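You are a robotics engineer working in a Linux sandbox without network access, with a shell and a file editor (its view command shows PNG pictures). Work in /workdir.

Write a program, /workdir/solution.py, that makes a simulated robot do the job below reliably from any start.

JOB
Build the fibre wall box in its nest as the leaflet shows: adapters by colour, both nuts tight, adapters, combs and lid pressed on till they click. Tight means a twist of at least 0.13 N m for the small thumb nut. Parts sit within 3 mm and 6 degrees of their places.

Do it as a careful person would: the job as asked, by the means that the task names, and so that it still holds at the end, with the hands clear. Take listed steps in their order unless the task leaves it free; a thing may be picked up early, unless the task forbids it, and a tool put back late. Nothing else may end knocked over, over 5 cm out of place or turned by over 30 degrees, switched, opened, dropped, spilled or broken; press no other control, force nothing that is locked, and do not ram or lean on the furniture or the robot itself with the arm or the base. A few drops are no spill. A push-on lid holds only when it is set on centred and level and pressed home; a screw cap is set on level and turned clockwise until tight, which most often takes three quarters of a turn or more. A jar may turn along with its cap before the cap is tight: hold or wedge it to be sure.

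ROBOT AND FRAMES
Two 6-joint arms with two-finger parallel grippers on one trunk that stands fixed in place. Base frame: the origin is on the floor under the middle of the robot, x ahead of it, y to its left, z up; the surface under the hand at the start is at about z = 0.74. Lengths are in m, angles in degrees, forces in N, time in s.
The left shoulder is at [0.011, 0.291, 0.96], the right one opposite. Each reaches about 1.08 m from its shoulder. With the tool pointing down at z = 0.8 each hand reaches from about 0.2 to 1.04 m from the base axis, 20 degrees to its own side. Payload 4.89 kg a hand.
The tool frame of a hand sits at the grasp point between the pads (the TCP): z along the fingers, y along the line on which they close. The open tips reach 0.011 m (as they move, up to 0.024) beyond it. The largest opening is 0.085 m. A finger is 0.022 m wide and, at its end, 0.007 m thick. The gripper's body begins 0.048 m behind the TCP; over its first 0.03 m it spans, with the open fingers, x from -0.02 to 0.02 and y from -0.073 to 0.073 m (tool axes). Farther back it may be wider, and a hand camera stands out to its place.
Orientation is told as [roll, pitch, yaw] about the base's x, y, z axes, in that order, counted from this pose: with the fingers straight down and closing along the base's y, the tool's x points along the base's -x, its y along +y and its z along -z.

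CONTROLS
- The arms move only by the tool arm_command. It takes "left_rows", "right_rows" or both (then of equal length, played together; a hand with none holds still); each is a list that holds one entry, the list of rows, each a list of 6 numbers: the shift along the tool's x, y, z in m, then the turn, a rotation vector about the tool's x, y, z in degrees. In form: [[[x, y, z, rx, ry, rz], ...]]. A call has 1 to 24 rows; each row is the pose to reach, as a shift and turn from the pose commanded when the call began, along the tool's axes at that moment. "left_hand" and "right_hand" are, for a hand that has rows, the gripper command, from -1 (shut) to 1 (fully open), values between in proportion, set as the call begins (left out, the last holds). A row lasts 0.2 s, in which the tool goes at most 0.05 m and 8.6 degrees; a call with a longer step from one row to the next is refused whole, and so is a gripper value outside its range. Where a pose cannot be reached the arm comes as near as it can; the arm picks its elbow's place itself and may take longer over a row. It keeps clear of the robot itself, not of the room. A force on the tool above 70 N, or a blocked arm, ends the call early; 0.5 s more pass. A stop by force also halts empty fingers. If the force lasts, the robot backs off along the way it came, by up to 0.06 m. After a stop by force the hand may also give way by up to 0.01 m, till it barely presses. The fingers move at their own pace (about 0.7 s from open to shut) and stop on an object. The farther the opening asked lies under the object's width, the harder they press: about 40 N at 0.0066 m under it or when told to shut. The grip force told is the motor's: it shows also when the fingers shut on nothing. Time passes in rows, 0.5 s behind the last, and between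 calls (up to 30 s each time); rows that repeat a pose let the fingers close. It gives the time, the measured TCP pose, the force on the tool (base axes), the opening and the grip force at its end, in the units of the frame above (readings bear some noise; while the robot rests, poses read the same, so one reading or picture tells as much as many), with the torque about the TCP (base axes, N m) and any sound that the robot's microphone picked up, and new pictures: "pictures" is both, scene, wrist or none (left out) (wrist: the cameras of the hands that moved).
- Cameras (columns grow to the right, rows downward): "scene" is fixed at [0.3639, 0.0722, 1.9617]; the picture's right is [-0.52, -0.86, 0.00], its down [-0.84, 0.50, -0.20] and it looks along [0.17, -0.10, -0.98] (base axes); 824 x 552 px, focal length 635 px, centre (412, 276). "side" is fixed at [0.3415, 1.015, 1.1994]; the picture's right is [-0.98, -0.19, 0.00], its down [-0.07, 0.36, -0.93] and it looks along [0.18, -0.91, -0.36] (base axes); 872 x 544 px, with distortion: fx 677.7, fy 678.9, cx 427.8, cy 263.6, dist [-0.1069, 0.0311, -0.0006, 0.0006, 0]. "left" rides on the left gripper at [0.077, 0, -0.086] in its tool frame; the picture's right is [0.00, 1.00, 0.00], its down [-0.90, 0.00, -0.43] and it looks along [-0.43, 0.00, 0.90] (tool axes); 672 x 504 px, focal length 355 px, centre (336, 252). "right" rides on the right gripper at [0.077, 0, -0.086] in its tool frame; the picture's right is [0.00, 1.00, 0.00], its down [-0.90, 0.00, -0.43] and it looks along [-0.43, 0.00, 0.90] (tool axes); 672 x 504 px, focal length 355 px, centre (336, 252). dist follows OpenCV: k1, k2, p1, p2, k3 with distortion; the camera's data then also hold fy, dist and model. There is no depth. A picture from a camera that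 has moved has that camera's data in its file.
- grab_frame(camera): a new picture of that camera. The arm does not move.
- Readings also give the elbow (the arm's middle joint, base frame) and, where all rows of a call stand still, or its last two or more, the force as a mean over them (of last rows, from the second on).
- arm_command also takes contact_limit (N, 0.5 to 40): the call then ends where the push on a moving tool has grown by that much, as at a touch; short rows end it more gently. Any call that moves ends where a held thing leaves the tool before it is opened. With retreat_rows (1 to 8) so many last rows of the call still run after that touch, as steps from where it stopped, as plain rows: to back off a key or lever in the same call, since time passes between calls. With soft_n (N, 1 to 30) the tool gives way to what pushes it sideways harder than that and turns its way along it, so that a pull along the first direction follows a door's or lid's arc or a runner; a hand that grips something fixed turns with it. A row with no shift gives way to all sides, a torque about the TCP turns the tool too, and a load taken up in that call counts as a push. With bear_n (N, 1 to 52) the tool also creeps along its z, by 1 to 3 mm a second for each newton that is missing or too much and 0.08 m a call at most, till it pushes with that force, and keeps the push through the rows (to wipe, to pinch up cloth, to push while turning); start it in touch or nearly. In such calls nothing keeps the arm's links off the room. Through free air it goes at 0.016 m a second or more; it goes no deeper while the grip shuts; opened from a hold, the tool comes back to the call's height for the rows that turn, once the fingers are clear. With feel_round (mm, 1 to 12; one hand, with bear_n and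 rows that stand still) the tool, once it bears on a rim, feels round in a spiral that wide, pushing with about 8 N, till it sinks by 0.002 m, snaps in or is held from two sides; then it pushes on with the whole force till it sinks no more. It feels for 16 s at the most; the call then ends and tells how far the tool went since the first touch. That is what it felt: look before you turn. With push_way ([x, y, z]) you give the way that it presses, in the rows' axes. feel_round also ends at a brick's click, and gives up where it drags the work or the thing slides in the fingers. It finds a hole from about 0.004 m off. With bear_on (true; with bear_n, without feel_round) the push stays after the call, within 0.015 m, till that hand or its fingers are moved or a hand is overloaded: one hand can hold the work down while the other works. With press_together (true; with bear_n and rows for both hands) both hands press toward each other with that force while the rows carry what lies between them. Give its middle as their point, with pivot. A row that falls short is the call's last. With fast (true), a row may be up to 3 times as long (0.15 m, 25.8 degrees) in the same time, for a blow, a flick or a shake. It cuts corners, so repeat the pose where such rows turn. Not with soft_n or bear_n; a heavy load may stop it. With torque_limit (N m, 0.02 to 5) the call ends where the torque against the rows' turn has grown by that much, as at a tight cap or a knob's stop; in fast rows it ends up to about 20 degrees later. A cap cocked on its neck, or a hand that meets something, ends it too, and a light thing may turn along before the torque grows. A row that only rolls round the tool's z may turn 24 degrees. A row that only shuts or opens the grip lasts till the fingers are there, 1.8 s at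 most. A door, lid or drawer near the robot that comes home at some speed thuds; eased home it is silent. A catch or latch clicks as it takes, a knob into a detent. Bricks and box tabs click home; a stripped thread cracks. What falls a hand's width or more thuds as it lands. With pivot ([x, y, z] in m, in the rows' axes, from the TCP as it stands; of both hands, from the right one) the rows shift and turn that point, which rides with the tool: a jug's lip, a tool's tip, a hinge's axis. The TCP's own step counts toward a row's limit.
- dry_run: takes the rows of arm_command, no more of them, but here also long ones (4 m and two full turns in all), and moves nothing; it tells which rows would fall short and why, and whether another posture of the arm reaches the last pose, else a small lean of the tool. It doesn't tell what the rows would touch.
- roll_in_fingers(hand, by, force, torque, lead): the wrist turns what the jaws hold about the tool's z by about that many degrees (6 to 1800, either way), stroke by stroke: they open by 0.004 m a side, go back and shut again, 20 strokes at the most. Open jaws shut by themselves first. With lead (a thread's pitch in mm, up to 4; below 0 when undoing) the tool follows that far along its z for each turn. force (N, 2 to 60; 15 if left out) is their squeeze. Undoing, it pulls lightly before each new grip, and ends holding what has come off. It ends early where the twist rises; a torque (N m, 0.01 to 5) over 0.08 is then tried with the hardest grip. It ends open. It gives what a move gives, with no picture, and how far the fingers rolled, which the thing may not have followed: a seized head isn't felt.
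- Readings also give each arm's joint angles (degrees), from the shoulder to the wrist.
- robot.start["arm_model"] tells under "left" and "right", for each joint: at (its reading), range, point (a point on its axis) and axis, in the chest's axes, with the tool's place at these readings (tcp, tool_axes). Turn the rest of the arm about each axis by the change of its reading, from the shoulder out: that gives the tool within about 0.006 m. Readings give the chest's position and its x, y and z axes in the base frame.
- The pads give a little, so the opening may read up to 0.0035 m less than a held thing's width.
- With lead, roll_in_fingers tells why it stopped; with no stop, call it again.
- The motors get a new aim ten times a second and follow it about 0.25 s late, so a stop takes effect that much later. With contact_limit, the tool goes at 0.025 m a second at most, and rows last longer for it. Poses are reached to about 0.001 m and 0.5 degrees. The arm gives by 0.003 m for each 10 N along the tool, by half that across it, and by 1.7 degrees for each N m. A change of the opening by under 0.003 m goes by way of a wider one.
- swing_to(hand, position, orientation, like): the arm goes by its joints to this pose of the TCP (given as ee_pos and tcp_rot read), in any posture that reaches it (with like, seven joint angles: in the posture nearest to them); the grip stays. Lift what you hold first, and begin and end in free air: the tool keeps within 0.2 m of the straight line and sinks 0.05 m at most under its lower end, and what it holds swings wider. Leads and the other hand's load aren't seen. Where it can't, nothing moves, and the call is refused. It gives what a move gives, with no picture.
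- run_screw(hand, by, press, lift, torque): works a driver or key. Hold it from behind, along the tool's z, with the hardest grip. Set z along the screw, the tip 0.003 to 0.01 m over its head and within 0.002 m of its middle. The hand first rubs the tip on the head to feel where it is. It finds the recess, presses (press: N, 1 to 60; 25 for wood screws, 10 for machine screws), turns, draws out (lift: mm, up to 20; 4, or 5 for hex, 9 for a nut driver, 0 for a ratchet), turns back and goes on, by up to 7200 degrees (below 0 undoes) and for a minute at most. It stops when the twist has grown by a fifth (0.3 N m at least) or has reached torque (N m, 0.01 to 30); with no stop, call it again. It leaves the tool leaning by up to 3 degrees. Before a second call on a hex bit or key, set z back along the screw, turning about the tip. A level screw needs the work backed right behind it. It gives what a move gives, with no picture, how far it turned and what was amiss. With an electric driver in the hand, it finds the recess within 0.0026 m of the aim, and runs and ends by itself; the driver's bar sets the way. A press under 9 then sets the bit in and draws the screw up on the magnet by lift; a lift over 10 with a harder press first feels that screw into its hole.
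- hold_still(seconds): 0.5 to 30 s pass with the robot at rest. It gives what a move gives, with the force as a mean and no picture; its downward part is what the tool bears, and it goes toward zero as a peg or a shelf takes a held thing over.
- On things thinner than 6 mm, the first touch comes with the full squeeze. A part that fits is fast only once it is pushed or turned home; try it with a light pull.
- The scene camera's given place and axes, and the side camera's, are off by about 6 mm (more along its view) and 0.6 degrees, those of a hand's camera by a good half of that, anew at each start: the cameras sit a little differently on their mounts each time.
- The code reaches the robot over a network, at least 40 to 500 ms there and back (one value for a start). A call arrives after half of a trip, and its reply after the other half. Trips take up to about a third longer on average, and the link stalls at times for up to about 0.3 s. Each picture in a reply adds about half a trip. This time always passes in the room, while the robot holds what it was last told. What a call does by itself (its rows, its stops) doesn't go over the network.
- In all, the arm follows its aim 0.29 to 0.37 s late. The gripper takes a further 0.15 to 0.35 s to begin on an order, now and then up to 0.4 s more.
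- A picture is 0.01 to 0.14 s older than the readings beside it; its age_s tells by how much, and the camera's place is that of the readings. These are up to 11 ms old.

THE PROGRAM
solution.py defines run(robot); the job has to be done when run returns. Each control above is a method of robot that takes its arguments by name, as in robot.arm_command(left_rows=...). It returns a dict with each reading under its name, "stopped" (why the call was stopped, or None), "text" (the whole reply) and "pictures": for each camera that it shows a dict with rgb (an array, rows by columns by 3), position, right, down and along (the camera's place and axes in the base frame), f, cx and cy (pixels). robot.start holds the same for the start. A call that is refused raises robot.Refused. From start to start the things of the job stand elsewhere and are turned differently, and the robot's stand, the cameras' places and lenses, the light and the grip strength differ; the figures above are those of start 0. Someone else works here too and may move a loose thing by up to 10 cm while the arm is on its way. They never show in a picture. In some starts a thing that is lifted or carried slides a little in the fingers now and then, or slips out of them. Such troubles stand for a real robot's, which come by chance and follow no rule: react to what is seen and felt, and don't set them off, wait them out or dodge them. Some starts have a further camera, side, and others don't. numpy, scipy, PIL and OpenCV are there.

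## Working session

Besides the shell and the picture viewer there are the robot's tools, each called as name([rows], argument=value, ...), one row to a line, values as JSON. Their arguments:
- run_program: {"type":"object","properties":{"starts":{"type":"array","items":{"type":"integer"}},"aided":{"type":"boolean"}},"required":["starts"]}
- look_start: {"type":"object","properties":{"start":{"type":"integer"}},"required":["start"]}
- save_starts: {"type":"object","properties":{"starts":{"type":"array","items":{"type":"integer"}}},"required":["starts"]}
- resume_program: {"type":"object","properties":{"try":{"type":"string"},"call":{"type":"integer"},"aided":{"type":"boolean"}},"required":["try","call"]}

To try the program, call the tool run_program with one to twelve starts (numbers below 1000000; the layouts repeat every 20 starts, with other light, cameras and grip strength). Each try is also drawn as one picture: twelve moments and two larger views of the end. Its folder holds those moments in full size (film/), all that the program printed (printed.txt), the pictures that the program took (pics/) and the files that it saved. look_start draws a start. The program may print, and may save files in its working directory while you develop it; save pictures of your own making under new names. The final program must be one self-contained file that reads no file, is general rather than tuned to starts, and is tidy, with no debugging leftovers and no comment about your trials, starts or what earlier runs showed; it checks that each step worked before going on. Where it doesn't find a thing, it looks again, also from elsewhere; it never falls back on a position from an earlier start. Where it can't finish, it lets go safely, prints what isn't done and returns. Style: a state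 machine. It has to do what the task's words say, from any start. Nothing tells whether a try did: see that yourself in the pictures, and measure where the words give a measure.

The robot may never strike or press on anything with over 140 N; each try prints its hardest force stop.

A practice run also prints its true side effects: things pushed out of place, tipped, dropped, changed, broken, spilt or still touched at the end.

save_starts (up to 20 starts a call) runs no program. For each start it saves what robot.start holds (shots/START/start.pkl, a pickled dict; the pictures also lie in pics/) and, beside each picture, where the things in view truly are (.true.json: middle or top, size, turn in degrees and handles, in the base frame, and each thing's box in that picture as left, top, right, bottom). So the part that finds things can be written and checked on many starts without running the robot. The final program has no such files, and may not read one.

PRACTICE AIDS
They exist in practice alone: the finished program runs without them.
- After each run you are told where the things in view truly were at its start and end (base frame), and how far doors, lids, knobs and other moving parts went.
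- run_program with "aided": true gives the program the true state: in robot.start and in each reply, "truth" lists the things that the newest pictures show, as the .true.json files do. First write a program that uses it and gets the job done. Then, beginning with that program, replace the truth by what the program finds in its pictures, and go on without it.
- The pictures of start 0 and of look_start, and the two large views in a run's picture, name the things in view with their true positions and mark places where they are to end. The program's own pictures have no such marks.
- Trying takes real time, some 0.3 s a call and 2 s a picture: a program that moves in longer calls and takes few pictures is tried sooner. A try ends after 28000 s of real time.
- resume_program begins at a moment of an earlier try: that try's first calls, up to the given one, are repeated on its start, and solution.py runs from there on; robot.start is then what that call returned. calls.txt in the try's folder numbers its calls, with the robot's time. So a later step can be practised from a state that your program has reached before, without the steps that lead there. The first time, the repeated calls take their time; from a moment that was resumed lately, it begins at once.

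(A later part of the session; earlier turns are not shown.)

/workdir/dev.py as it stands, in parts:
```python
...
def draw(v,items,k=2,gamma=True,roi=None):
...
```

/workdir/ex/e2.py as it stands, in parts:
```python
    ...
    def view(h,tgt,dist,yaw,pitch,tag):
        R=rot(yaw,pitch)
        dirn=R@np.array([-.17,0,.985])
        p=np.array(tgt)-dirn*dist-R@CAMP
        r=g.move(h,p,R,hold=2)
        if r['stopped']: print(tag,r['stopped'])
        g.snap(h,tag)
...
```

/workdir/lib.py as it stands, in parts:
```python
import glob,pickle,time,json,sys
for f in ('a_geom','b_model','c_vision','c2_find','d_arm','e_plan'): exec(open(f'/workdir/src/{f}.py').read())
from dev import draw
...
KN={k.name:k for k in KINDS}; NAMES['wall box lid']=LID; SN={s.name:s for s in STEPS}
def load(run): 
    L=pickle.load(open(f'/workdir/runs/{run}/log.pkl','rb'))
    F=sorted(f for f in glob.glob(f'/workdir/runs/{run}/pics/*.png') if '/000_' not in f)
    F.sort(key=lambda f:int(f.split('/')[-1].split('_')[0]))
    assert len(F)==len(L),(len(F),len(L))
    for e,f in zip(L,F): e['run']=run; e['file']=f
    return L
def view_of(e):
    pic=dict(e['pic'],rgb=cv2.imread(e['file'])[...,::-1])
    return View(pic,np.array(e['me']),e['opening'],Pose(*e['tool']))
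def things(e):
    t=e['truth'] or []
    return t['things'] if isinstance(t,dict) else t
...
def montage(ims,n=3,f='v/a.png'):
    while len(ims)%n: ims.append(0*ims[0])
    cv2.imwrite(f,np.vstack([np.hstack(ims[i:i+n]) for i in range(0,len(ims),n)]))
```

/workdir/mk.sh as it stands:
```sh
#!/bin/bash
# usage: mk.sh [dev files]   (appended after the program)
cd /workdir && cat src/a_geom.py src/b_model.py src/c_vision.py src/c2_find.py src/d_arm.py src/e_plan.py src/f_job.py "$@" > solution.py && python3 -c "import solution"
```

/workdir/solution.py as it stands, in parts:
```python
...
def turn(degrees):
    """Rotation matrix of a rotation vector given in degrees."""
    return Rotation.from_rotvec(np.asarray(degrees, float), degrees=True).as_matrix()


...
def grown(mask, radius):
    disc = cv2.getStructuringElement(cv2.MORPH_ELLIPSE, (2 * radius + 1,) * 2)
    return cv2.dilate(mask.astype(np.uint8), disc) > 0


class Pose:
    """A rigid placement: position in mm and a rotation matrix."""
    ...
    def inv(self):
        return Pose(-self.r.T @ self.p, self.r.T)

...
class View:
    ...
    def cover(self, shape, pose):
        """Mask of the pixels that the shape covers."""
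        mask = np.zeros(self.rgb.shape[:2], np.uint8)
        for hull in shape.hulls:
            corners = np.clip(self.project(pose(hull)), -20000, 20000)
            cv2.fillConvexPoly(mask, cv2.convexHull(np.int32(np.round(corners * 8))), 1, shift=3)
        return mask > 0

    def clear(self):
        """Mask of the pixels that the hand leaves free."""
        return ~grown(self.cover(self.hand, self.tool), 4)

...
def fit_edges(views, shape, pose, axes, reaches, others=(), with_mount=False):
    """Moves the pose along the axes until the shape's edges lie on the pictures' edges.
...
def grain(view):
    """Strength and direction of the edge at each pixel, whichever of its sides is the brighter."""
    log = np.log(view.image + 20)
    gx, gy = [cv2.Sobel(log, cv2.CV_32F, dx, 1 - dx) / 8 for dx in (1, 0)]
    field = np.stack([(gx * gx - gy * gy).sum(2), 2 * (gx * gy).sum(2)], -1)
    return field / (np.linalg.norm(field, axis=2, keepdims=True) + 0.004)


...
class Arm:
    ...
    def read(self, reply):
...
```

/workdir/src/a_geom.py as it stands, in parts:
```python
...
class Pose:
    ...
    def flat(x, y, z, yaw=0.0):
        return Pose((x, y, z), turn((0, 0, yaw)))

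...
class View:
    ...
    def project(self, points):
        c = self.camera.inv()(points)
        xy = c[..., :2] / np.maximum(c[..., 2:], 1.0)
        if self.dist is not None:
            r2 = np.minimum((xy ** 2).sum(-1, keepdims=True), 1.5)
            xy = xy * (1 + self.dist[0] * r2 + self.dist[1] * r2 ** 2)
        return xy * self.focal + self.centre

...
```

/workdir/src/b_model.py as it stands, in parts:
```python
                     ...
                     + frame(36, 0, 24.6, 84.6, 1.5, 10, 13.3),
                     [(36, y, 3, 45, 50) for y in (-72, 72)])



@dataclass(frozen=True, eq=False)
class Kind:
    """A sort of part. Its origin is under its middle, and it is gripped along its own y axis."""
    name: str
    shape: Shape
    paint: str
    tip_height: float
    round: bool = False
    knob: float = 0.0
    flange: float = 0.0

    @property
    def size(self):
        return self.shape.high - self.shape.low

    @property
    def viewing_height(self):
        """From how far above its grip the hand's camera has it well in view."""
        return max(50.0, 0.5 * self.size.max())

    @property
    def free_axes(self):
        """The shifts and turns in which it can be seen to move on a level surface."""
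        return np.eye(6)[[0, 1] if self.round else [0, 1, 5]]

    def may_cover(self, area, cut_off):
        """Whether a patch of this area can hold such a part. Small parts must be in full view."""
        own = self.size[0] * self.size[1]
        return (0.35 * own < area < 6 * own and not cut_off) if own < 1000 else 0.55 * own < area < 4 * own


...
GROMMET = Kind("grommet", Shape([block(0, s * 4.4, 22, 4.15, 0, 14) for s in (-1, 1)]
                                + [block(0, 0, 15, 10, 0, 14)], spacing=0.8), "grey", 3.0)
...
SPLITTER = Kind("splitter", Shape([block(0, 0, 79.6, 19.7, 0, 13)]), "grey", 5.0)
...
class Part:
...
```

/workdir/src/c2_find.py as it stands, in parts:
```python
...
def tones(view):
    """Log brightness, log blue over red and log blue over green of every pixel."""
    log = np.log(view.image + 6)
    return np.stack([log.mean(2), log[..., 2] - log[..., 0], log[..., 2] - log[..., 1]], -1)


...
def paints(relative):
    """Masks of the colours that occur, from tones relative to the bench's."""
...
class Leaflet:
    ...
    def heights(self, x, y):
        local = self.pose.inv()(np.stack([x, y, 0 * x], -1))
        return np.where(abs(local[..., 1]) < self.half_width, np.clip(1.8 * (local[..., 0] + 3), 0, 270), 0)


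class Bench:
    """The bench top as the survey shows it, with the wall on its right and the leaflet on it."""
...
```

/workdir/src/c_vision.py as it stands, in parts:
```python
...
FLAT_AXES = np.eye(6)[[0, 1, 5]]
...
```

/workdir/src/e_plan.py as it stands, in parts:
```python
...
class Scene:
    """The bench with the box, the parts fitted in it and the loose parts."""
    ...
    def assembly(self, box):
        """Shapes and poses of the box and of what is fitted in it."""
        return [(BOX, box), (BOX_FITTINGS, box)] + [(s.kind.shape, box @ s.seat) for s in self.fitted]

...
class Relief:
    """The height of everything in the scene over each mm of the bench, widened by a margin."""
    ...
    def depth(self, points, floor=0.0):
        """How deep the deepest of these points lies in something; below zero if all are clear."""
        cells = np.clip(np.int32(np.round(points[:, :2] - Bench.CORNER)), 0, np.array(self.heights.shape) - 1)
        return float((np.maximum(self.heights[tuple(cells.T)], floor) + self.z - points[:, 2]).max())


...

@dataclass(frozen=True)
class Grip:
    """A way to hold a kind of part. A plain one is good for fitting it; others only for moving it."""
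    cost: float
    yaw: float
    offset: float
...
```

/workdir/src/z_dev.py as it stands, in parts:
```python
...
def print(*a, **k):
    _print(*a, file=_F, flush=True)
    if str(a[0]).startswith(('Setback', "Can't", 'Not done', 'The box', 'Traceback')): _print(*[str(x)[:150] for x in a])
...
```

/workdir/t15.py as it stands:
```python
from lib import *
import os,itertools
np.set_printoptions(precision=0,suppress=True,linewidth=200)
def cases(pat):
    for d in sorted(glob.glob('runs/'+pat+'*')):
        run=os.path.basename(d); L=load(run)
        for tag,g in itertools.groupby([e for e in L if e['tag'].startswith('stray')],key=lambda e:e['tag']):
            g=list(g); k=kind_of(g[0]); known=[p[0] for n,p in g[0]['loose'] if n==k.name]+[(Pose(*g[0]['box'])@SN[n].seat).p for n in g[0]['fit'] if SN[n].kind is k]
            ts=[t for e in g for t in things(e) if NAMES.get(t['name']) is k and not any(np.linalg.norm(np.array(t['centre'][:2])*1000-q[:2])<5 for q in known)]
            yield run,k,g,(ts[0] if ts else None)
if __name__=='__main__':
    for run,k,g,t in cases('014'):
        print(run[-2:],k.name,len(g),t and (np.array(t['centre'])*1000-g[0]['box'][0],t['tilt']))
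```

View /workdir/v/a.png

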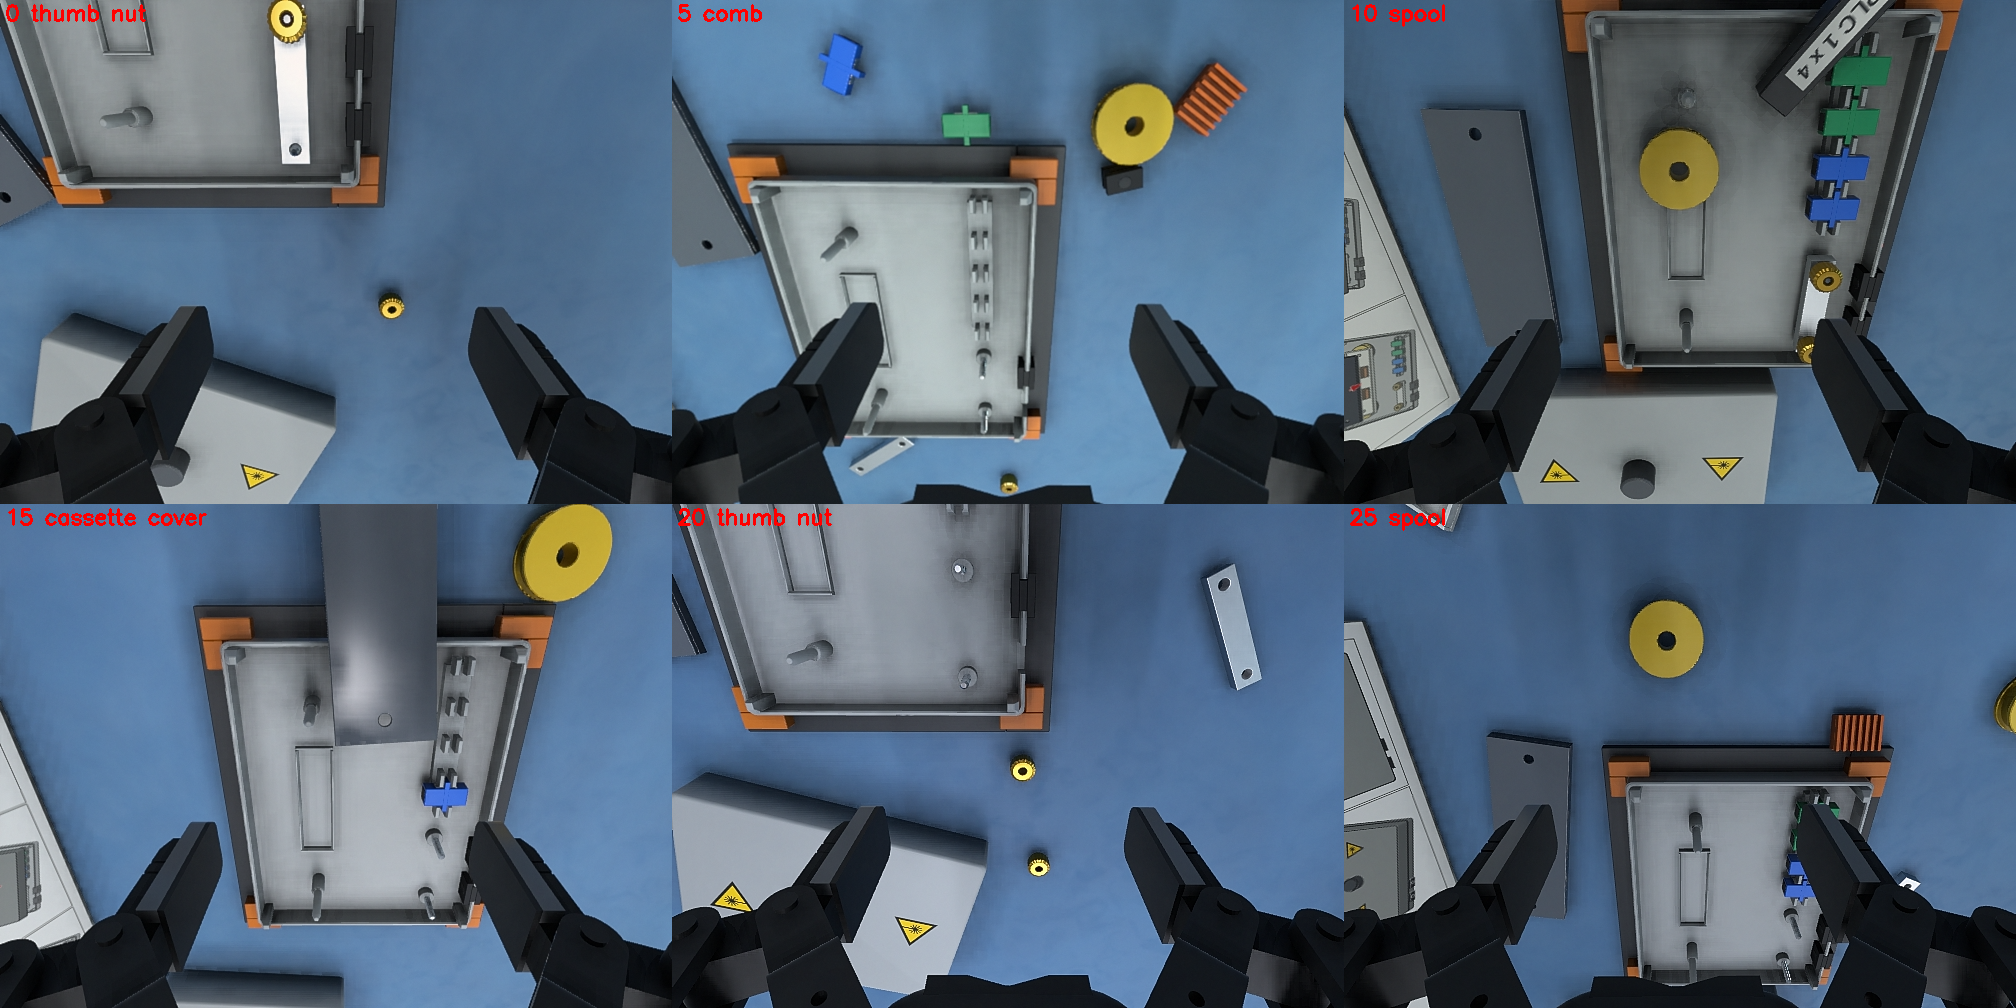

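```bash
cd /workdir && cat > src/c3_stray.py <<'E'


# ---------------------------------------------------------------- finding a part that fell

BEARINGS = 8


@cache
def aspects(kind):
    """Directions all round a part, with points and tangents of the edges seen from each."""
    z = np.linspace(-0.99, 0.99, 120)
    around = 2.4 * np.arange(len(z))
    directions = np.stack([np.sqrt(1 - z * z) * np.cos(around), np.sqrt(1 - z * z) * np.sin(around), z], 1)
    points, tangents = [], []
    for direction in directions:
        p, t = kind.shape.edges(kind.middle + 250 * direction)
        pick = np.linspace(0, len(p) - 1, 40).astype(int)
        points.append(p[pick] - kind.middle)
        tangents.append(t[pick])
    return np.float32(directions), np.float32(points), np.float32(tangents)


def bearing(along):
    """In which of the sectors of a half turn these directions in a picture lie."""
    return np.int32(np.round(np.arctan2(along[..., 1], along[..., 0]) / np.pi * BEARINGS)) % BEARINGS


class Traces:
    """The paint and the edges in a picture that the known things do not account for."""

    def __init__(self, view, tone, kind, known):
        self.view, self.kind, self.clear = view, kind, view.clear()
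        self.explained = np.zeros((BEARINGS, *self.clear.shape), np.uint8)
        covered = np.zeros_like(self.clear)
        for shape, pose in known:
            covered |= view.cover(shape, pose)
            _, uv, normals = view.outline(shape, pose)
            along = normals[:, ::-1] * (1, -1)
            for start, end, sector in zip(np.int32(uv - 5 * along), np.int32(uv + 5 * along), bearing(along)):
                for beside in (-1, 0, 1):
                    cv2.line(self.explained[(sector + beside) % BEARINGS], start, end, 1, 6)
        field = grain(view) * self.clear[..., None]
        angles = 2 * np.pi * np.arange(BEARINGS) / BEARINGS
        strength = np.linalg.norm(field, axis=2)
        self.edges = [np.float32(np.clip(2 * field @ (np.cos(a), np.sin(a)) - strength, 0, 1)) for a in angles]
        relative = tones(view) - tone
        painted = paints(relative)[kind.paint]
        if kind is GROMMET:
            painted &= relative[..., 0] < -0.3
        self.paint = np.where(painted, np.where(grown(covered, 3), 0.1, 1.0), -1.0) * self.clear
        self.merit = None

    def spread(self, radius):
        """Lets each edge count as far as this many pixels away."""
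        maps = []
        for edges, explained in zip(self.edges, self.explained):
            near = cv2.blur(cv2.dilate(edges * (1 - explained), np.ones((radius + 1,) * 2)), (radius + 1,) * 2)
            maps.append(np.maximum(near - 0.25, np.where(explained * edges > 0.2, 0, -1)) * self.clear)
        self.merit = np.float32(maps)

    def score(self, middles, rotations):
        """How well the part fits the picture in each of these poses."""
        directions, points, tangents = aspects(self.kind)
        camera = self.view.camera
        axes, offsets = np.float32(camera.r.T @ rotations), np.float32(camera.inv()(middles))[:, None]
        aspect = (-offsets @ axes @ directions.T)[:, 0].argmax(1)
        back = axes.transpose(0, 2, 1)
        outline = points[aspect] @ back + offsets
        ahead = tangents[aspect] @ back
        along = ahead[..., :2] * outline[..., 2:] - outline[..., :2] * ahead[..., 2:]
        return (self.merit[(bearing(along), *self.pixels(outline))].mean(1)
                + 0.3 * self.paint[self.pixels(0.6 * points[aspect, ::3] @ back + offsets)].mean(1))

    def pixels(self, points):
        """Rows and columns of points in the camera's frame; the last row, which is blank, if out of sight."""
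        uv = np.int32(points[..., :2] / np.maximum(points[..., 2:], 1) * np.float32(self.view.focal)
                      + np.float32(self.view.centre + 0.5))
        height, width = self.clear.shape
        inside = (uv[..., 0] >= 0) & (uv[..., 0] < width) & (uv[..., 1] >= 0) & (uv[..., 1] < height)
        return np.where(inside, uv[..., 1], height - 1), np.where(inside, uv[..., 0], width // 2)


def tossed(kind, relief, start, end, count, rng):
    """Random poses in which a part may have come to rest near the line from start to end."""
    middles = start + rng.uniform(0, 1, (count, 1)) * (end - start) + rng.normal(0, 40, (count, 3))
    tilts = rng.normal(0, 1, (count, 3)) * (1, 1, 0) * rng.choice([0, 6, 14], (count, 1))
    flips = rng.choice([0, 0, 0, 0, 1, 2] if kind.size[0] < 100 else [0], count)[:, None] * np.eye(3)[rng.choice(2, count)] * 90
    rotations = turn(rng.uniform(0, 360, (count, 1)) * (0, 0, 1)) @ turn(tilts) @ turn(flips)
    body = np.array([(x, y, z) for x in np.linspace(-0.5, 0.5, 7) for y in (-0.5, 0, 0.5) for z in (-0.5, 0.5)]) * kind.size
    middles[:, 2] = 0
    middles[:, 2] = relief.depth(body @ rotations.transpose(0, 2, 1) + middles[:, None])
    return middles, rotations


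def find_stray(views, tone, kind, known, relief, start, end, debug=None):
    """The pose, however tilted, of a part that fell on the way from start to end, and its merit."""
    rng = np.random.default_rng(0)
    traces = [Traces(view, tone, kind, known) for view in views]

    def score(middles, rotations):
        return sum(t.score(middles, rotations) for t in traces) / len(traces)

    radius = 8 if kind.size[0] < 100 else 14
    for t in traces:
        t.spread(radius)
    found = []
    for _ in range(20):
        middles, rotations = tossed(kind, relief, start, end, 10000, rng)
        best = np.argsort(-score(middles, rotations))[:20]
        found.append((middles[best], rotations[best]))
    middles, rotations = map(np.concatenate, zip(*found))
    swing = np.degrees(2 / np.linalg.norm(kind.size))
    for radius, keep in ((radius, 200), (radius * 2 // 3 // 2 * 2, 100), (4, 40), (2, 6)):
        for t in traces:
            t.spread(radius)
        for _ in range(6):
            steps = rng.normal(0, 0.25 * radius, (len(middles), 24, 6)) * (rng.random((len(middles), 24, 6)) < 0.6)
            steps[:, 0] = 0
            m = (middles[:, None] + steps[..., :3]).reshape(-1, 3)
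            r = np.repeat(rotations, 24, 0) @ turn(steps[..., 3:].reshape(-1, 3) * swing * (2, 1.5, 1))
            scores = score(m, r).reshape(-1, 24)
            best = scores.argmax(1) + 24 * np.arange(len(scores))
            middles, rotations = m[best], r[best]
        best = np.argsort(-scores.max(1))[:keep]
        middles, rotations = middles[best], rotations[best]
    fits = []
    for middle, rotation in zip(middles, rotations):
        pose, support = fit_edges(views, kind.shape, Pose(middle - rotation @ kind.middle, rotation), np.eye(6), (4, 3, 2, 1.5))
        fits.append((pose, float(score(pose(kind.middle)[None], pose.r[None])[0]), support))
    return max(fits, key=itemgetter(1))
E
python3 - <<'E'
import re
s=open('src/b_model.py').read()
s=s.replace('''    @property
    def viewing_height''','''    @property
    def middle(self):
        return (self.shape.high + self.shape.low) / 2

    @property
    def viewing_height''')
s=s.replace(''')])



@dataclass''',''')])


@dataclass''').replace('(-72, 72)])\n\n\n\n','(-72, 72)])\n\n\n')
open('src/b_model.py','w').write(s)
s=open('src/e_plan.py').read()
s=s.replace('''        cells = np.clip(np.int32(np.round(points[:, :2] - Bench.CORNER)), 0, np.array(self.heights.shape) - 1)
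        return float((np.maximum(self.heights[tuple(cells.T)], floor) + self.z - points[:, 2]).max())''','''        cells = np.clip(np.int32(np.round(points[..., :2] - Bench.CORNER)), 0, np.array(self.heights.shape) - 1)
        return (np.maximum(self.heights[cells[..., 0], cells[..., 1]], floor) + self.z - points[..., 2]).max(-1)''')
open('src/e_plan.py','w').write(s)
s=open('lib.py').read()
s=s.replace("'c2_find','d_arm'","'c2_find','c3_stray','d_arm'")
open('lib.py','w').write(s)
s=open('mk.sh').read()
s=s.replace("src/c2_find.py","src/c2_find.py src/c3_stray.py")
open('mk.sh','w').write(s)
E
cat > t16.py <<'E'
from t15 import *
from types import SimpleNamespace as NS
def scene_of(e):
    sc=Scene(Pose(*e['box']),NS(wall_y=e['wall'],leaflet=None)); sc.fitted=[SN[n] for n in e['fit']]
    sc.loose=[Part(KN[n],Pose(*p)) for n,p in e['loose']]; return sc
if __name__=='__main__':
    C=list(cases('014')); sel=[int(a) for a in sys.argv[1:]] or range(len(C)); ims=[]
    for i in sel:
        run,k,g,t=C[i]; e=g[0]; sc=scene_of(e); V=[view_of(x) for x in g]; t0=time.time()
        known=sc.assembly(sc.box)+[(p.kind.shape,p.pose) for p in sc.loose]
        a,b=e['trail']; a=a if np.linalg.norm(a-b)<300 else b+(a-b)*300/np.linalg.norm(a-b)
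        pose,m,s=find_stray(V,e['tone'],k,known,Relief(sc,0),a,b)
        tilt=np.degrees(np.arccos(pose.r[2,2].clip(-1,1)))
        err=None if t is None else np.round(pose(k.middle)-np.array(t['centre'])*1000,1).tolist()
        print(i,run[-2:],k.name,f'merit {m:.2f} sup {s:.2f} tilt {tilt:.0f}',t and t['tilt'],err,f'{time.time()-t0:.0f}s',flush=True)
        v=max(V,key=lambda v:len(v.outline(k.shape,pose)[0]))
        try: im=draw(v,[(k.shape,pose)],k=2 if k.size[0]<100 else 1,roi=(400,400))
        except Exception: im=np.zeros((400,400,3),np.uint8)
        cv2.putText(im,f'{i} {k.name} {m:.2f}',(5,20),0,.6,(0,255,255),2); ims.append(im)
    montage(ims[:20],5)
    if len(ims)>20: montage(ims[20:],5,'v/b.png')
E
python3 t16.py
```

```text
0 45 thumb nut merit 0.37 sup 0.55 tilt 79 0 [-1.4, 0.8, -1.7] 11s
1 45 comb merit 0.69 sup 0.34 tilt 70 0 [1.3, 2.0, 3.2] 12s
2 45 splitter merit 0.17 sup 0.19 tilt 11 0 [8.2, -41.5, 7.5] 11s
3 45 cassette cover merit 0.21 sup 0.10 tilt 56 3 [8.5, -15.2, -1.4] 11s
4 47 grommet merit 0.36 sup 0.26 tilt 42 103 [1.4, 0.1, 3.0] 11s
5 47 comb merit 0.71 sup 0.29 tilt 79 0 [0.7, 0.9, 0.8] 13s
6 47 lid merit 0.15 sup 0.07 tilt 17 None None 14s
7 47 cassette merit 0.12 sup 0.17 tilt 19 13 [-0.6, 1.3, -1.1] 13s
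8 50 splitter merit 0.20 sup 0.25 tilt 109 19 [-8.8, -19.8, 5.9] 12s
9 50 comb merit 0.57 sup 0.44 tilt 73 0 [1.0, 2.5, 0.6] 12s
10 50 spool merit 0.05 sup 0.16 tilt 88 0 [4.4, -0.2, 2.7] 13s
11 50 cassette cover merit 0.05 sup 0.10 tilt 31 20 [-46.5, -4.3, -19.3] 12s
12 51 blue adapter merit 0.40 sup 0.39 tilt 94 0 [-2.0, -2.4, -2.6] 11s
13 51 thumb nut merit 0.40 sup 0.59 tilt 76 0 [-1.6, -0.9, -1.3] 12s
14 51 comb merit 0.39 sup 0.29 tilt 104 158 [-1.2, -4.7, -0.5] 13s
15 51 cassette cover merit 0.08 sup 0.14 tilt 21 12 [3.6, 31.4, -29.2] 12s
16 52 comb merit 0.70 sup 0.47 tilt 56 13 [0.3, -2.7, -1.4] 12s
17 52 lid merit 0.10 sup 0.06 tilt 6 None None 13s
18 52 cassette cover merit 0.39 sup 0.25 tilt 48 17 [136.8, 40.9, 6.1] 13s
19 53 grommet merit 0.22 sup 0.31 tilt 57 0 [1.6, 0.9, 1.3] 12s
20 53 thumb nut merit 0.42 sup 0.61 tilt 83 0 [-1.6, -1.2, -1.6] 12s
21 53 green adapter merit 0.43 sup 0.33 tilt 88 0 [-3.3, 0.2, 3.2] 11s
22 53 splitter merit 0.37 sup 0.27 tilt 82 0 [-1.2, 11.9, 17.8] 12s
23 54 clamp bar merit 0.29 sup 0.52 tilt 79 0 [-1.9, 0.9, -3.1] 11s
24 54 comb merit 0.72 sup 0.46 tilt 81 15 [-1.8, 0.1, 4.9] 11s
25 54 spool merit 0.36 sup 0.13 tilt 89 0 [3.5, -0.8, 5.1] 11s
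26 54 splitter merit 0.33 sup 0.43 tilt 139 8 [14.5, -0.7, -3.2] 12s
27 55 comb merit 0.73 sup 0.35 tilt 87 0 [-0.7, 2.9, 8.3] 12s
28 55 lid merit 0.11 sup 0.07 tilt 13 None None 13s
29 55 cassette cover merit 0.36 sup 0.25 tilt 51 14 [145.6, 19.2, -16.7] 12s
30 56 clamp bar merit 0.30 sup 0.41 tilt 79 0 [-2.3, -1.4, -3.2] 12s
31 56 comb merit 0.11 sup 0.19 tilt 84 151 [-10.9, 2.4, 0.4] 12s
32 56 lid merit 0.09 sup 0.07 tilt 4 None None 12s
33 56 cassette cover merit 0.26 sup 0.21 tilt 43 0 [135.0, -20.9, 49.7] 11s
```

```bash
cd /workdir && sed -i 's/np.clip(2 \* field @/np.clip(-2 * field @/' src/c3_stray.py && python3 t16.py
```

```text
0 45 thumb nut merit 0.99 sup 0.92 tilt 180 0 [0.1, 1.2, -0.1] 12s
1 45 comb merit 0.86 sup 0.69 tilt 11 0 [0.2, 0.0, -1.4] 12s
2 45 splitter merit 0.54 sup 0.91 tilt 178 0 [1.0, 0.5, 0.5] 12s
3 45 cassette cover merit 0.79 sup 0.93 tilt 3 3 [-0.3, 0.5, -0.5] 14s
4 47 grommet merit 0.56 sup 0.61 tilt 93 103 [-0.9, 1.3, -1.7] 12s
5 47 comb merit 0.81 sup 0.93 tilt 0 0 [-0.3, 0.2, 0.8] 13s
6 47 lid merit 0.53 sup 0.91 tilt 6 None None 12s
7 47 cassette merit 0.67 sup 0.97 tilt 13 13 [-0.3, -0.7, 0.3] 12s
8 50 splitter merit 0.63 sup 0.91 tilt 19 19 [0.2, -0.5, -1.3] 12s
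9 50 comb merit 0.68 sup 0.54 tilt 8 0 [-0.1, 0.0, -0.5] 11s
10 50 spool merit 0.65 sup 0.83 tilt 179 0 [0.0, -0.1, -0.6] 12s
11 50 cassette cover merit 0.56 sup 0.92 tilt 20 20 [-0.2, -0.3, -0.3] 17s
12 51 blue adapter merit 0.85 sup 0.92 tilt 2 0 [0.5, -0.1, -0.5] 12s
13 51 thumb nut merit 0.99 sup 0.97 tilt 2 0 [-0.4, 0.3, -0.1] 12s
14 51 comb merit 0.85 sup 0.87 tilt 158 158 [-0.6, 0.5, -0.5] 12s
15 51 cassette cover merit 0.62 sup 0.80 tilt 12 12 [-0.2, -0.2, -0.4] 11s
16 52 comb merit 0.83 sup 0.96 tilt 13 13 [-0.3, 0.2, 0.3] 11s
17 52 lid merit 0.53 sup 0.86 tilt 9 None None 12s
18 52 cassette cover merit 0.75 sup 0.46 tilt 57 17 [133.4, 19.8, -23.0] 13s
19 53 grommet merit 0.51 sup 0.92 tilt 179 0 [0.2, 0.0, 0.0] 15s
20 53 thumb nut merit 0.99 sup 0.95 tilt 179 0 [0.3, 0.3, 0.1] 12s
21 53 green adapter merit 0.86 sup 0.95 tilt 0 0 [-0.2, -0.1, -0.3] 12s
22 53 splitter merit 0.92 sup 0.94 tilt 180 0 [0.0, 0.5, 0.6] 12s
23 54 clamp bar merit 0.97 sup 0.97 tilt 1 0 [0.3, 0.1, 0.2] 12s
24 54 comb merit 0.86 sup 0.78 tilt 16 15 [0.2, -0.1, 1.7] 14s
25 54 spool merit 0.99 sup 0.84 tilt 179 0 [0.4, 0.4, 0.3] 15s
26 54 splitter merit 0.86 sup 0.87 tilt 171 8 [-0.2, -0.4, 0.7] 12s
27 55 comb merit 0.86 sup 0.89 tilt 1 0 [-0.2, -0.2, 1.9] 11s
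28 55 lid merit 0.54 sup 0.84 tilt 11 None None 11s
29 55 cassette cover merit 0.86 sup 0.74 tilt 58 14 [141.9, -27.1, -45.2] 12s
30 56 clamp bar merit 0.94 sup 0.84 tilt 7 0 [0.1, 0.5, 0.2] 11s
31 56 comb merit 0.29 sup 0.88 tilt 152 151 [-0.8, -0.2, 0.8] 14s
32 56 lid merit 0.47 sup 0.83 tilt 8 None None 18s
33 56 cassette cover merit 0.80 sup 0.89 tilt 0 0 [-0.6, -0.4, 0.6] 19s
```

```bash
cd /workdir && cat t14.py; grep -h -B2 -A3 "^Setback" runs/01[234]*/dev.txt | grep -A2 -B2 -i "left the\|no longer\|leaves" | cut -c1-220 | head -70
```

```text
from lib import *
import os,re
np.set_printoptions(precision=0,suppress=True,linewidth=200)
for d in sorted(sum([glob.glob('runs/'+a+'*') for a in sys.argv[1:]],[])):
    run=os.path.basename(d); L=load(run); T=open(d+'/dev.txt').read().split('\n')
    for i,l in enumerate(T):
        m=re.search(r'#(\d+) t(\d+) . n(\d+) p\[(.*?)\].*stopped in row (\d+).*left the tool',l)
        if not m: continue
        c=int(m[1]); g=[e for e in L if e['call']<c and e['tag'].startswith('grasp')]
        if not g: continue
        g=g[-1]; k=kind_of(g); p0=g['tool'][0]; p1=np.array(m[4].split(),float)
        land=None
        for e in [e for e in L if e['call']>c][:9]:
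            ts=[t for t in things(e) if NAMES.get(t['name']) is k]
            ts=[t for t in ts if not any(NAMES.get(u['name']) is k and np.linalg.norm(np.array(u['centre'])-t['centre'])<.002 and np.linalg.norm(np.array(u['centre'][:2])*1000-p0[:2])>20 for u in things(g))]
            if ts:
                t=min(ts,key=lambda t:np.linalg.norm(np.array(t['centre'][:2])*1000-(p0+p1)[:2]/2)); land=(np.array(t['centre'])*1000,t['tilt']); break
        print(run,g['tag'],'calls after grasp',c-g['call'],'row',m[5],'/',m[3],'pick',p0,'stop',p1,'box',g['box'][0][:2],'land',land)
CARRY comb 1
   #355 t814 l n14 p[792.5  43.6 812. ] d[-40.9 -29.9   0. ] a6.6 F[-1.5 -0.9  0.9] T0.00 w0.2 g22   stopped in row 14 (left hand): the held thing left the tool; the commanded pose is now the
Setback in CARRY: stopped in row 14 (left hand): the held thing left the tool; the commanded pose is now the measured one
RECOVER comb 1
   #356 t816 l n1 p[792.   44.2 810.4] d[-0.5  0.6 -1.6] a0.3 F[-0.2 -0.1 -0.1] T0.00 w7.9 g0 9.2  
--
--
CARRY lid
   #408 t927 l n12 p[832.7 162.3 854. ] d[ 36.  167.   -3.5] a2.6 F[-1.8 -1.7  0.1] T-0.04 w0.0 g30   stopped in row 9 (left hand): the held thing left the tool; the commanded pose is now the 
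Setback in CARRY: stopped in row 9 (left hand): the held thing left the tool; the commanded pose is now the measured one
RECOVER lid
   #409 t928 l n1 p[833.1 165.4 853.2] d[ 0.4  3.1 -0.8] a0.1 F[ 0.   0.1 -0.3] T0.01 w7.8 g0 9.0  
--
--
CARRY splitter
   #246 t594 r n24 p[799.3 -60.8 818.2] d[  16.3 -104.9    3.4] a47.1 F[ 0.5 -0.5  0.4] T-0.02 w0.0 g22   stopped in row 19 (right hand): the held thing left the tool; the commanded pose is now th
Setback in CARRY: stopped in row 19 (right hand): the held thing left the tool; the commanded pose is now the measured one
RECOVER splitter
   #247 t595 r n1 p[799.6 -61.4 818.2] d[ 0.3 -0.6  0. ] a0.1 F[-0.1  0.  -0.1] T-0.02 w8.0 g0 9.0  
--
--
SET_ASIDE cassette
   #301 t740 r n9 p[ 847.7 -295.5  785.1] d[22.7 -0.6 -3. ] a0.5 F[ 0.4 -0.2 -0.3] T-0.01 w0.1 g20   stopped in row 9 (right hand): the held thing left the tool; the commanded pose is now the
Setback in SET_ASIDE: stopped in row 9 (right hand): the held thing left the tool; the commanded pose is now the measured one
RECOVER cassette
   #302 t742 r n1 p[ 848.8 -294.2  786.7] d[1.1 1.3 1.6] a0.1 F[ 0.1 -0.1  0.3] T-0.01 w7.9 g0 9.1  
--
--
SET_ASIDE cassette cover
   #359 t874 r n18 p[893.3 -25.6 789.4] d[ 69.2 129.2   1.5] a77.7 F[ 0.2  0.  -0.4] T0.01 w0.0 g21   stopped in row 8 (right hand): the held thing left the tool; the commanded pose is now the
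Setback in SET_ASIDE: stopped in row 8 (right hand): the held thing left the tool; the commanded pose is now the measured one
RECOVER cassette cover
   #360 t875 r n1 p[893.6 -25.1 791. ] d[0.3 0.5 1.6] a0.3 F[ 0.1 -0.1  0. ] T0.00 w7.9 g0 9.0  
--
--
CARRY splitter
   #261 t584 r n24 p[ 704.2 -129.8  792.8] d[  13.9 -119.   -35.5] a65.9 F[1.1 0.4 0.6] T-0.02 w0.0 g26   stopped in row 18 (right hand): the held thing left the tool; the commanded pose is now th
Setback in CARRY: stopped in row 18 (right hand): the held thing left the tool; the commanded pose is now the measured one
RECOVER splitter
   #262 t585 r n1 p[ 704.  -129.5  792.9] d[-0.2  0.3  0.1] a0.1 F[-0.  -0.3  0.2] T0.00 w7.8 g0 9.0  
--
--
CARRY blue adapter 1
   #103 t242 r n14 p[727.4 -42.1 799.6] d[ 30.5 -75.3  -3.3] a21.1 F[ 1.  -1.8 -1.4] T-0.06 w0.1 g35   stopped in row 12 (right hand): the held thing left the tool; the commanded pose is now th
Setback in CARRY: stopped in row 12 (right hand): the held thing left the tool; the commanded pose is now the measured one
RECOVER blue adapter 1
   #104 t243 r n1 p[728.7 -43.5 800.7] d[ 1.3 -1.4  1.1] a0.8 F[ 0.1 -0.3 -0.1] T0.00 w8.0 g0 9.1  
--
--
   #342 t950 r n15 p[931.  -24.9 770.1] d[-1.2 -0.   0.9] a0.4 F[-0. -0.  0.] T0.03 w64.4 g0   
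   #343 t953 r n1 p[941.2 -27.  777.4] d[ 9.  -2.1  8.2] a2.6 F[5.3 0.7 1.8] T-0.02 w0.0 g24 0  stopped in row 1 (right hand): the held thing left the tool; the commanded pose is now the
Setback in GRASP: stopped in row 1 (right hand): the held thing left the tool; the commanded pose is now the measured one
RECOVER cassette cover
   #344 t955 r n1 p[941.3 -27.1 779.6] d[ 0.1 -0.1  2.2] a0.3 F[ 0.  -0.2 -0.2] T-0.01 w8.0 g0 9.0  
--
--
CARRY clamp bar
   #150 t340 r n8 p[717.6  55.2 808. ] d[-29.4   1.4  -2.5] a0.2 F[ 1.4 -0.3 -0.6] T0.01 w0.1 g18   stopped in row 8 (right hand): the held thing left the tool; the commanded pose is now the
Setback in CARRY: stopped in row 8 (right hand): the held thing left the tool; the commanded pose is now the measured one
RECOVER clamp bar
   #151 t342 r n1 p[717.   55.2 808.3] d[-0.6  0.   0.3] a0.0 F[-0.2 -0.1 -0.1] T-0.01 w8.0 g0 9.1  
--
--
SET_ASIDE grommet 2
   #63 t153 r n8 p[ 727.4 -293.2  792.4] d[-0.   1.  -0.4] a0.3 F[-0.5  0.1  0. ] T0.00 w0.1 g36   stopped in row 8 (right hand): the held thing left the tool; the commanded pose is now the
Setback in SET_ASIDE: stopped in row 8 (right hand): the held thing left the tool; the commanded pose is now the measured one
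RECOVER grommet 2
   #64 t154 r n1 p[ 727.4 -293.2  792.3] d[ 0.   0.  -0.1] a0.0 F[ 0.2 -0.  -0.1] T-0.02 w7.9 g0 9.1  
```

```bash
cd /workdir && python3 t14.py 009 011 012 013 014 2>&1 | cut -c1-250; sed -n '/#150 t340/,+3p' runs/014_start49/dev.txt | head -3; grep -n "clamp bar" runs/014_start49/dev.txt | head; sed -n '/#146 /,/#150 /p' runs/014_start49/dev.txt | cut -c1-200
```

```text
Traceback (most recent call last):
  File "/workdir/t14.py", line 5, in <module>
    run=os.path.basename(d); L=load(run); T=open(d+'/dev.txt').read().split('\n')
                                            ~~~~^^^^^^^^^^^^^^
FileNotFoundError: [Errno 2] No such file or directory: 'runs/009_start0/dev.txt'
   #150 t340 r n8 p[717.6  55.2 808. ] d[-29.4   1.4  -2.5] a0.2 F[ 1.4 -0.3 -0.6] T0.01 w0.1 g18   stopped in row 8 (right hand): the held thing left the tool; the commanded pose is now the
Setback in CARRY: stopped in row 8 (right hand): the held thing left the tool; the commanded pose is now the measured one
RECOVER clamp bar
206:APPROACH clamp bar
210:GRASP clamp bar
216:CARRY clamp bar
217:CARRY clamp bar
222:RECOVER clamp bar
223:SET_ASIDE clamp bar
228:APPROACH clamp bar
232:GRASP clamp bar
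238:CARRY clamp bar
239:CARRY clamp bar
   #146 t331 r n1 p[658.1  54.8 815.4] d[ 0.2 -0.1 -0.2] a0.4 F[-0.1  0.2 -0.1] T-0.01 w30.4 g0 29.6  
   #147 t335 r n13 p[657.3  55.4 773. ] d[-0.6  0.5  0.4] a0.4 F[ 0.2 -0.  -0.2] T0.01 w30.4 g0   
   #148 t336 r n4 p[657.6  54.5 765.5] d[-0.3 -0.4 -0.1] a0.2 F[-0.3 -0.  -0.2] T0.00 w30.4 g0   
   #149 t338 r n1 p[657.5  54.4 765.5] d[-0.1 -0.1  0. ] a0.5 F[ 0.  -0.   0.2] T0.00 w16.0 g24 0  
  held [-0.4 -0.  25.6] 0.0 0.0
CARRY clamp bar
CARRY clamp bar
   #150 t340 r n8 p[717.6  55.2 808. ] d[-29.4   1.4  -2.5] a0.2 F[ 1.4 -0.3 -0.6] T0.01 w0.1 g18   stopped in row 8 (right hand): the held thing left the tool; the commanded pose is now the
```

```bash
cd /workdir && python3 t14.py 012 013 014_start49 2>&1 | cut -c1-250; grep -v "^   #" runs/014_start49/dev.txt | sed -n '/APPROACH clamp/,$p' | head -40 | cut -c1-200; grep -h -B8 -A6 "slid True" runs/01[34]*/dev.txt | cut -c1-160 | head -40
```

```text
012_start22 grasp comb 1 calls after grasp 1 row 14 / 14 pick [ 525. -146.  768.] stop [792.  44. 812.] box [796.  45.] land (array([641., -64., 745.]), 0)
012_start29 grasp lid calls after grasp 1 row 9 / 12 pick [861. 287. 796.] stop [833. 162. 854.] box [797.  -5.] land None
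013_start36 grasp splitter calls after grasp 1 row 19 / 24 pick [ 833. -271.  769.] stop [799. -61. 818.] box [747.  45.] land (array([ 814., -138.,  746.]), 0)
013_start39 grasp cassette calls after grasp 1 row 9 / 9 pick [ 982. -287.  763.] stop [ 848. -296.  785.] box [747.  46.] land (array([ 962., -287.,  744.]), 0)
013_start39 grasp cassette cover calls after grasp 1 row 8 / 18 pick [906.  -5. 763.] stop [893. -26. 789.] box [747.  46.] land (array([906.,  -3., 744.]), 0)
013_start40 grasp splitter calls after grasp 1 row 18 / 24 pick [ 727. -294.  768.] stop [ 704. -130.  793.] box [647.  45.] land (array([ 712., -193.,  746.]), 0)
013_start43 grasp blue adapter 1 calls after grasp 1 row 12 / 14 pick [ 786. -201.  767.] stop [727. -42. 800.] box [747.  45.] land (array([ 773., -159.,  745.]), 0)
013_start58 grasp comb 2 calls after grasp 12 row 1 / 1 pick [ 710. -311.  769.] stop [941. -27. 777.] box [797.  -5.] land (array([833., -33., 774.]), 0)
014_start49 grasp clamp bar calls after grasp 1 row 8 / 8 pick [658.  54. 766.] stop [718.  55. 808.] box [797.  -5.] land (array([666.,  55., 748.]), 90)
APPROACH clamp bar
  plan right [ 616.7 -110.5  739.9] 155.5 0.2 True [0.0, 180.0, 0.0, 0.0, 0.0, 15.6, 29.6, 1.0]
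GRASP clamp bar
  held [ 0.1  0.  26.1] 0.0 180.0
CARRY clamp bar
CARRY clamp bar
     slid True
Setback in CARRY: the part has slid in the fingers
RECOVER clamp bar
SET_ASIDE clamp bar
APPROACH clamp bar
  plan right [657.9  54.9 739.9] 90.2 0.4 True [0.0, 0.0, 0.0, 0.0, 0.0, 15.6, 29.6, 1.0]
GRASP clamp bar
  held [-0.4 -0.  25.6] 0.0 0.0
CARRY clamp bar
CARRY clamp bar
Setback in CARRY: stopped in row 8 (right hand): the held thing left the tool; the commanded pose is now the measured one
RECOVER clamp bar
APPROACH clamp bar
SEARCH clamp bar
APPROACH clamp bar
SEARCH clamp bar
APPROACH clamp bar
Setback in APPROACH: the clamp bar is not where it was
RECOVER clamp bar
APPROACH clamp bar
SEARCH clamp bar
APPROACH clamp bar
SEARCH clamp bar
APPROACH clamp bar
SEARCH clamp bar
APPROACH clamp bar
Can't go on: no clamp bar is to be found
LEAVE clamp bar
Not done: clamp bar, thumb nut 1, thumb nut 2, splitter, spool 1, spool 2, cassette, comb 1, lid, cassette cover
cpu 53.154393828
GRASP thumb nut 1
   #130 t281 l n1 p[645.4 393.7 817.2] d[ 0.4  0.5 -0.1] a0.3 F[ 0.   1.1 -1.2] T-0.01 w31.7 g0 31.5  
   #131 t284 l n15 p[646.4 391.4 765.9] d[ 1.4 -1.8 -1.4] a0.5 F[0.3 0.1 0.3] T0.02 w31.7 g0   
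   #132 t286 l n1 p[646.4 391.4 766. ] d[ 1.4 -1.8 -1.3] a0.5 F[ 0.  -0.1 -0.1] T-0.04 w17.7 g32 0  
  held [ 0.8  0.  26.4] 0.0 -0.0
CARRY thumb nut 1
   #133 t289 l n13 p[598.9  78.1 811.9] d[0.7 3.1 0.9] a0.4 F[ 1.1 -0.5  0. ] T-0.01 w17.7 g32   
   #134 t290 l n1 p[598.9  78.1 811.8] d[ 0.   0.  -0.1] a0.0 F[ 0.1  0.1 -0.4] T0.00 w17.7 g32   
     slid True
Setback in CARRY: the part has slid in the fingers
RECOVER thumb nut 1
SET_ASIDE thumb nut 1
   #135 t293 l n5 p[508.4  83.3 792.2] d[ 0.3 -1.5  1.2] a0.3 F[-0.1 -0.2 -0.4] T0.00 w17.7 g32   
   #136 t295 l n13 p[507.7  84.1 769. ] d[-0.4 -0.7  9. ] a0.2 F[0.8 0.  0.4] T0.06 w17.7 g32   stopped in row 10 (left hand): the force on the tool changed by 
   #137 t297 l n1 p[506.8  84.3 768.8] d[-1.3 -0.5 -0.2] a0.2 F[ 0.1 -0.  -0.1] T0.00 w26.7 g0 26.7  
--
GRASP comb 2
   #342 t763 r n1 p[ 602.5 -362.6  816.2] d[-0.2 -0.4 -0.4] a0.4 F[ 1.1 -0.2 -0.1] T0.01 w38.1 g0 37.7  
   #343 t766 r n15 p[ 603.1 -361.2  766.3] d[ 0.4  1.  -0.3] a0.3 F[-0.   0.2  0.1] T-0.01 w38.1 g0   
   #344 t768 r n1 p[ 603.1 -361.2  766.4] d[ 0.4  1.  -0.2] a0.3 F[-0.  -0.1 -0.2] T-0.02 w24.0 g32 0  
  held [-0.7  0.  27.2] 0.0 180.0
CARRY comb 2
   #345 t772 r n16 p[682.2  17.3 809.2] d[-0.1  0.4 -1.4] a0.2 F[ 0.5  0.2 -0.1] T-0.01 w24.0 g32   
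   #346 t773 r n1 p[682.3  17.1 809.4] d[ 0.1 -0.2  0.2] a0.0 F[-0.1  0.1 -0.1] T0.01 w24.0 g32   
     slid True
Setback in CARRY: the part has slid in the fingers
RECOVER comb 2
SET_ASIDE comb 2
   #347 t776 r n7 p[ 686.2 -137.3  792.5] d[-0.9 -2.6  0.7] a0.3 F[ 0.9 -0.2 -0.7] T-0.02 w24.0 g32   
   #348 t779 r n13 p[ 687.3 -133.1  767.7] d[0.2 1.6 6.9] a0.1 F[0.3 0.2 0.9] T0.00 w24.0 g32   stopped in row 10 (right hand): the force on the tool changed by
   #349 t780 r n1 p[ 687.3 -133.1  767.8] d[0.2 1.6 0.1] a0.1 F[ 0.2 -0.  -0. ] T0.02 w33.2 g0 33.0  
--
GRASP cassette cover
   #365 t810 r n3 p[796.6 -51.3 810.1] d[ 0.2 -0.2 -0.4] a0.3 F[-0.8  0.8 -0.2] T0.00 w64.4 g0 64.8  
   #366 t814 r n15 p[796.5 -52.5 760.3] d[ 0.1 -1.4 -0.2] a0.5 F[ 0.1 -0.1  0.2] T0.01 w64.4 g0   
   #367 t816 r n1 p[796.6 -52.5 760.6] d[ 0.2 -1.4  0.1] a0.5 F[-0.1  0.   0. ] T-0.02 w56.1 g32 0  
  held [-1.6 -0.  21.4] 0.0 0.0
CARRY cassette cover
   #368 t819 r n10 p[683.   43.9 820.8] d[-0.   0.6  0.1] a0.4 F[-0.1  0.3  0. ] T0.01 w56.1 g31   
   #369 t820 r n1 p[683.1  43.8 820.8] d[ 0.1 -0.1  0. ] a0.0 F[ 0.2  0.1 -0.3] T0.02 w56.1 g32   
```

```bash
cd /workdir && python3 - <<'E'
from t16 import *
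# look at the splitter label, rectified on its top face
ims=[]
for run in ('013_start35','013_start37','013_start41','013_start44'):
    L=load(run)
    for e in L:
        if e['tag']=='approach splitter':
            v=view_of(e); t=[t for t in things(e) if NAMES.get(t['name']) is SPLITTER]
            if not t: continue
            t=t[0]; pose=Pose.flat(t['centre'][0]*1000,t['centre'][1]*1000,e['box'][0][2],t['yaw'])
            pose,s=fit_edges([v],SPLITTER.shape,pose,FLAT_AXES,(4,3,2,1.5))
            y,x=np.mgrid[-14:14:.1,-45:45:.1]; uv=v.project(pose(np.stack([x,-y,0*x+13],-1))).astype(np.float32)
            im=cv2.remap(v.rgb,uv,None,cv2.INTER_CUBIC); ims.append(im[...,::-1].copy())
            g=im.mean(2); m=g>(np.percentile(g[50:230,60:840],20)+np.percentile(g[50:230,60:840],85))/2; m[:45]=0;m[235:]=0;m[:,:60]=0;m[:,840:]=0
            xs=np.where(m.mean(0)>.08)[0]; ys=np.where(m.mean(1)>.15)[0]; print(run,round(s,2),xs[[0,-1]]/10-45,(ys[[0,-1]]/10-14).tolist(),(xs[[0,-1]]/10-45).tolist())
            break
montage(ims,2)
E
```

```text
013_start35 0.75 [-25.  25.] [-6.7, 6.800000000000001] [-25.2, 25.400000000000006]
013_start37 0.85 [-25.  25.] [-6.6, 6.699999999999999] [-25.1, 25.299999999999997]
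013_start41 0.9 [-25.  25.] [-6.7, 6.600000000000001] [-25.2, 25.299999999999997]
013_start44 0.97 [-25.  25.] [-6.5, 6.699999999999999] [-25.2, 25.099999999999994]
```

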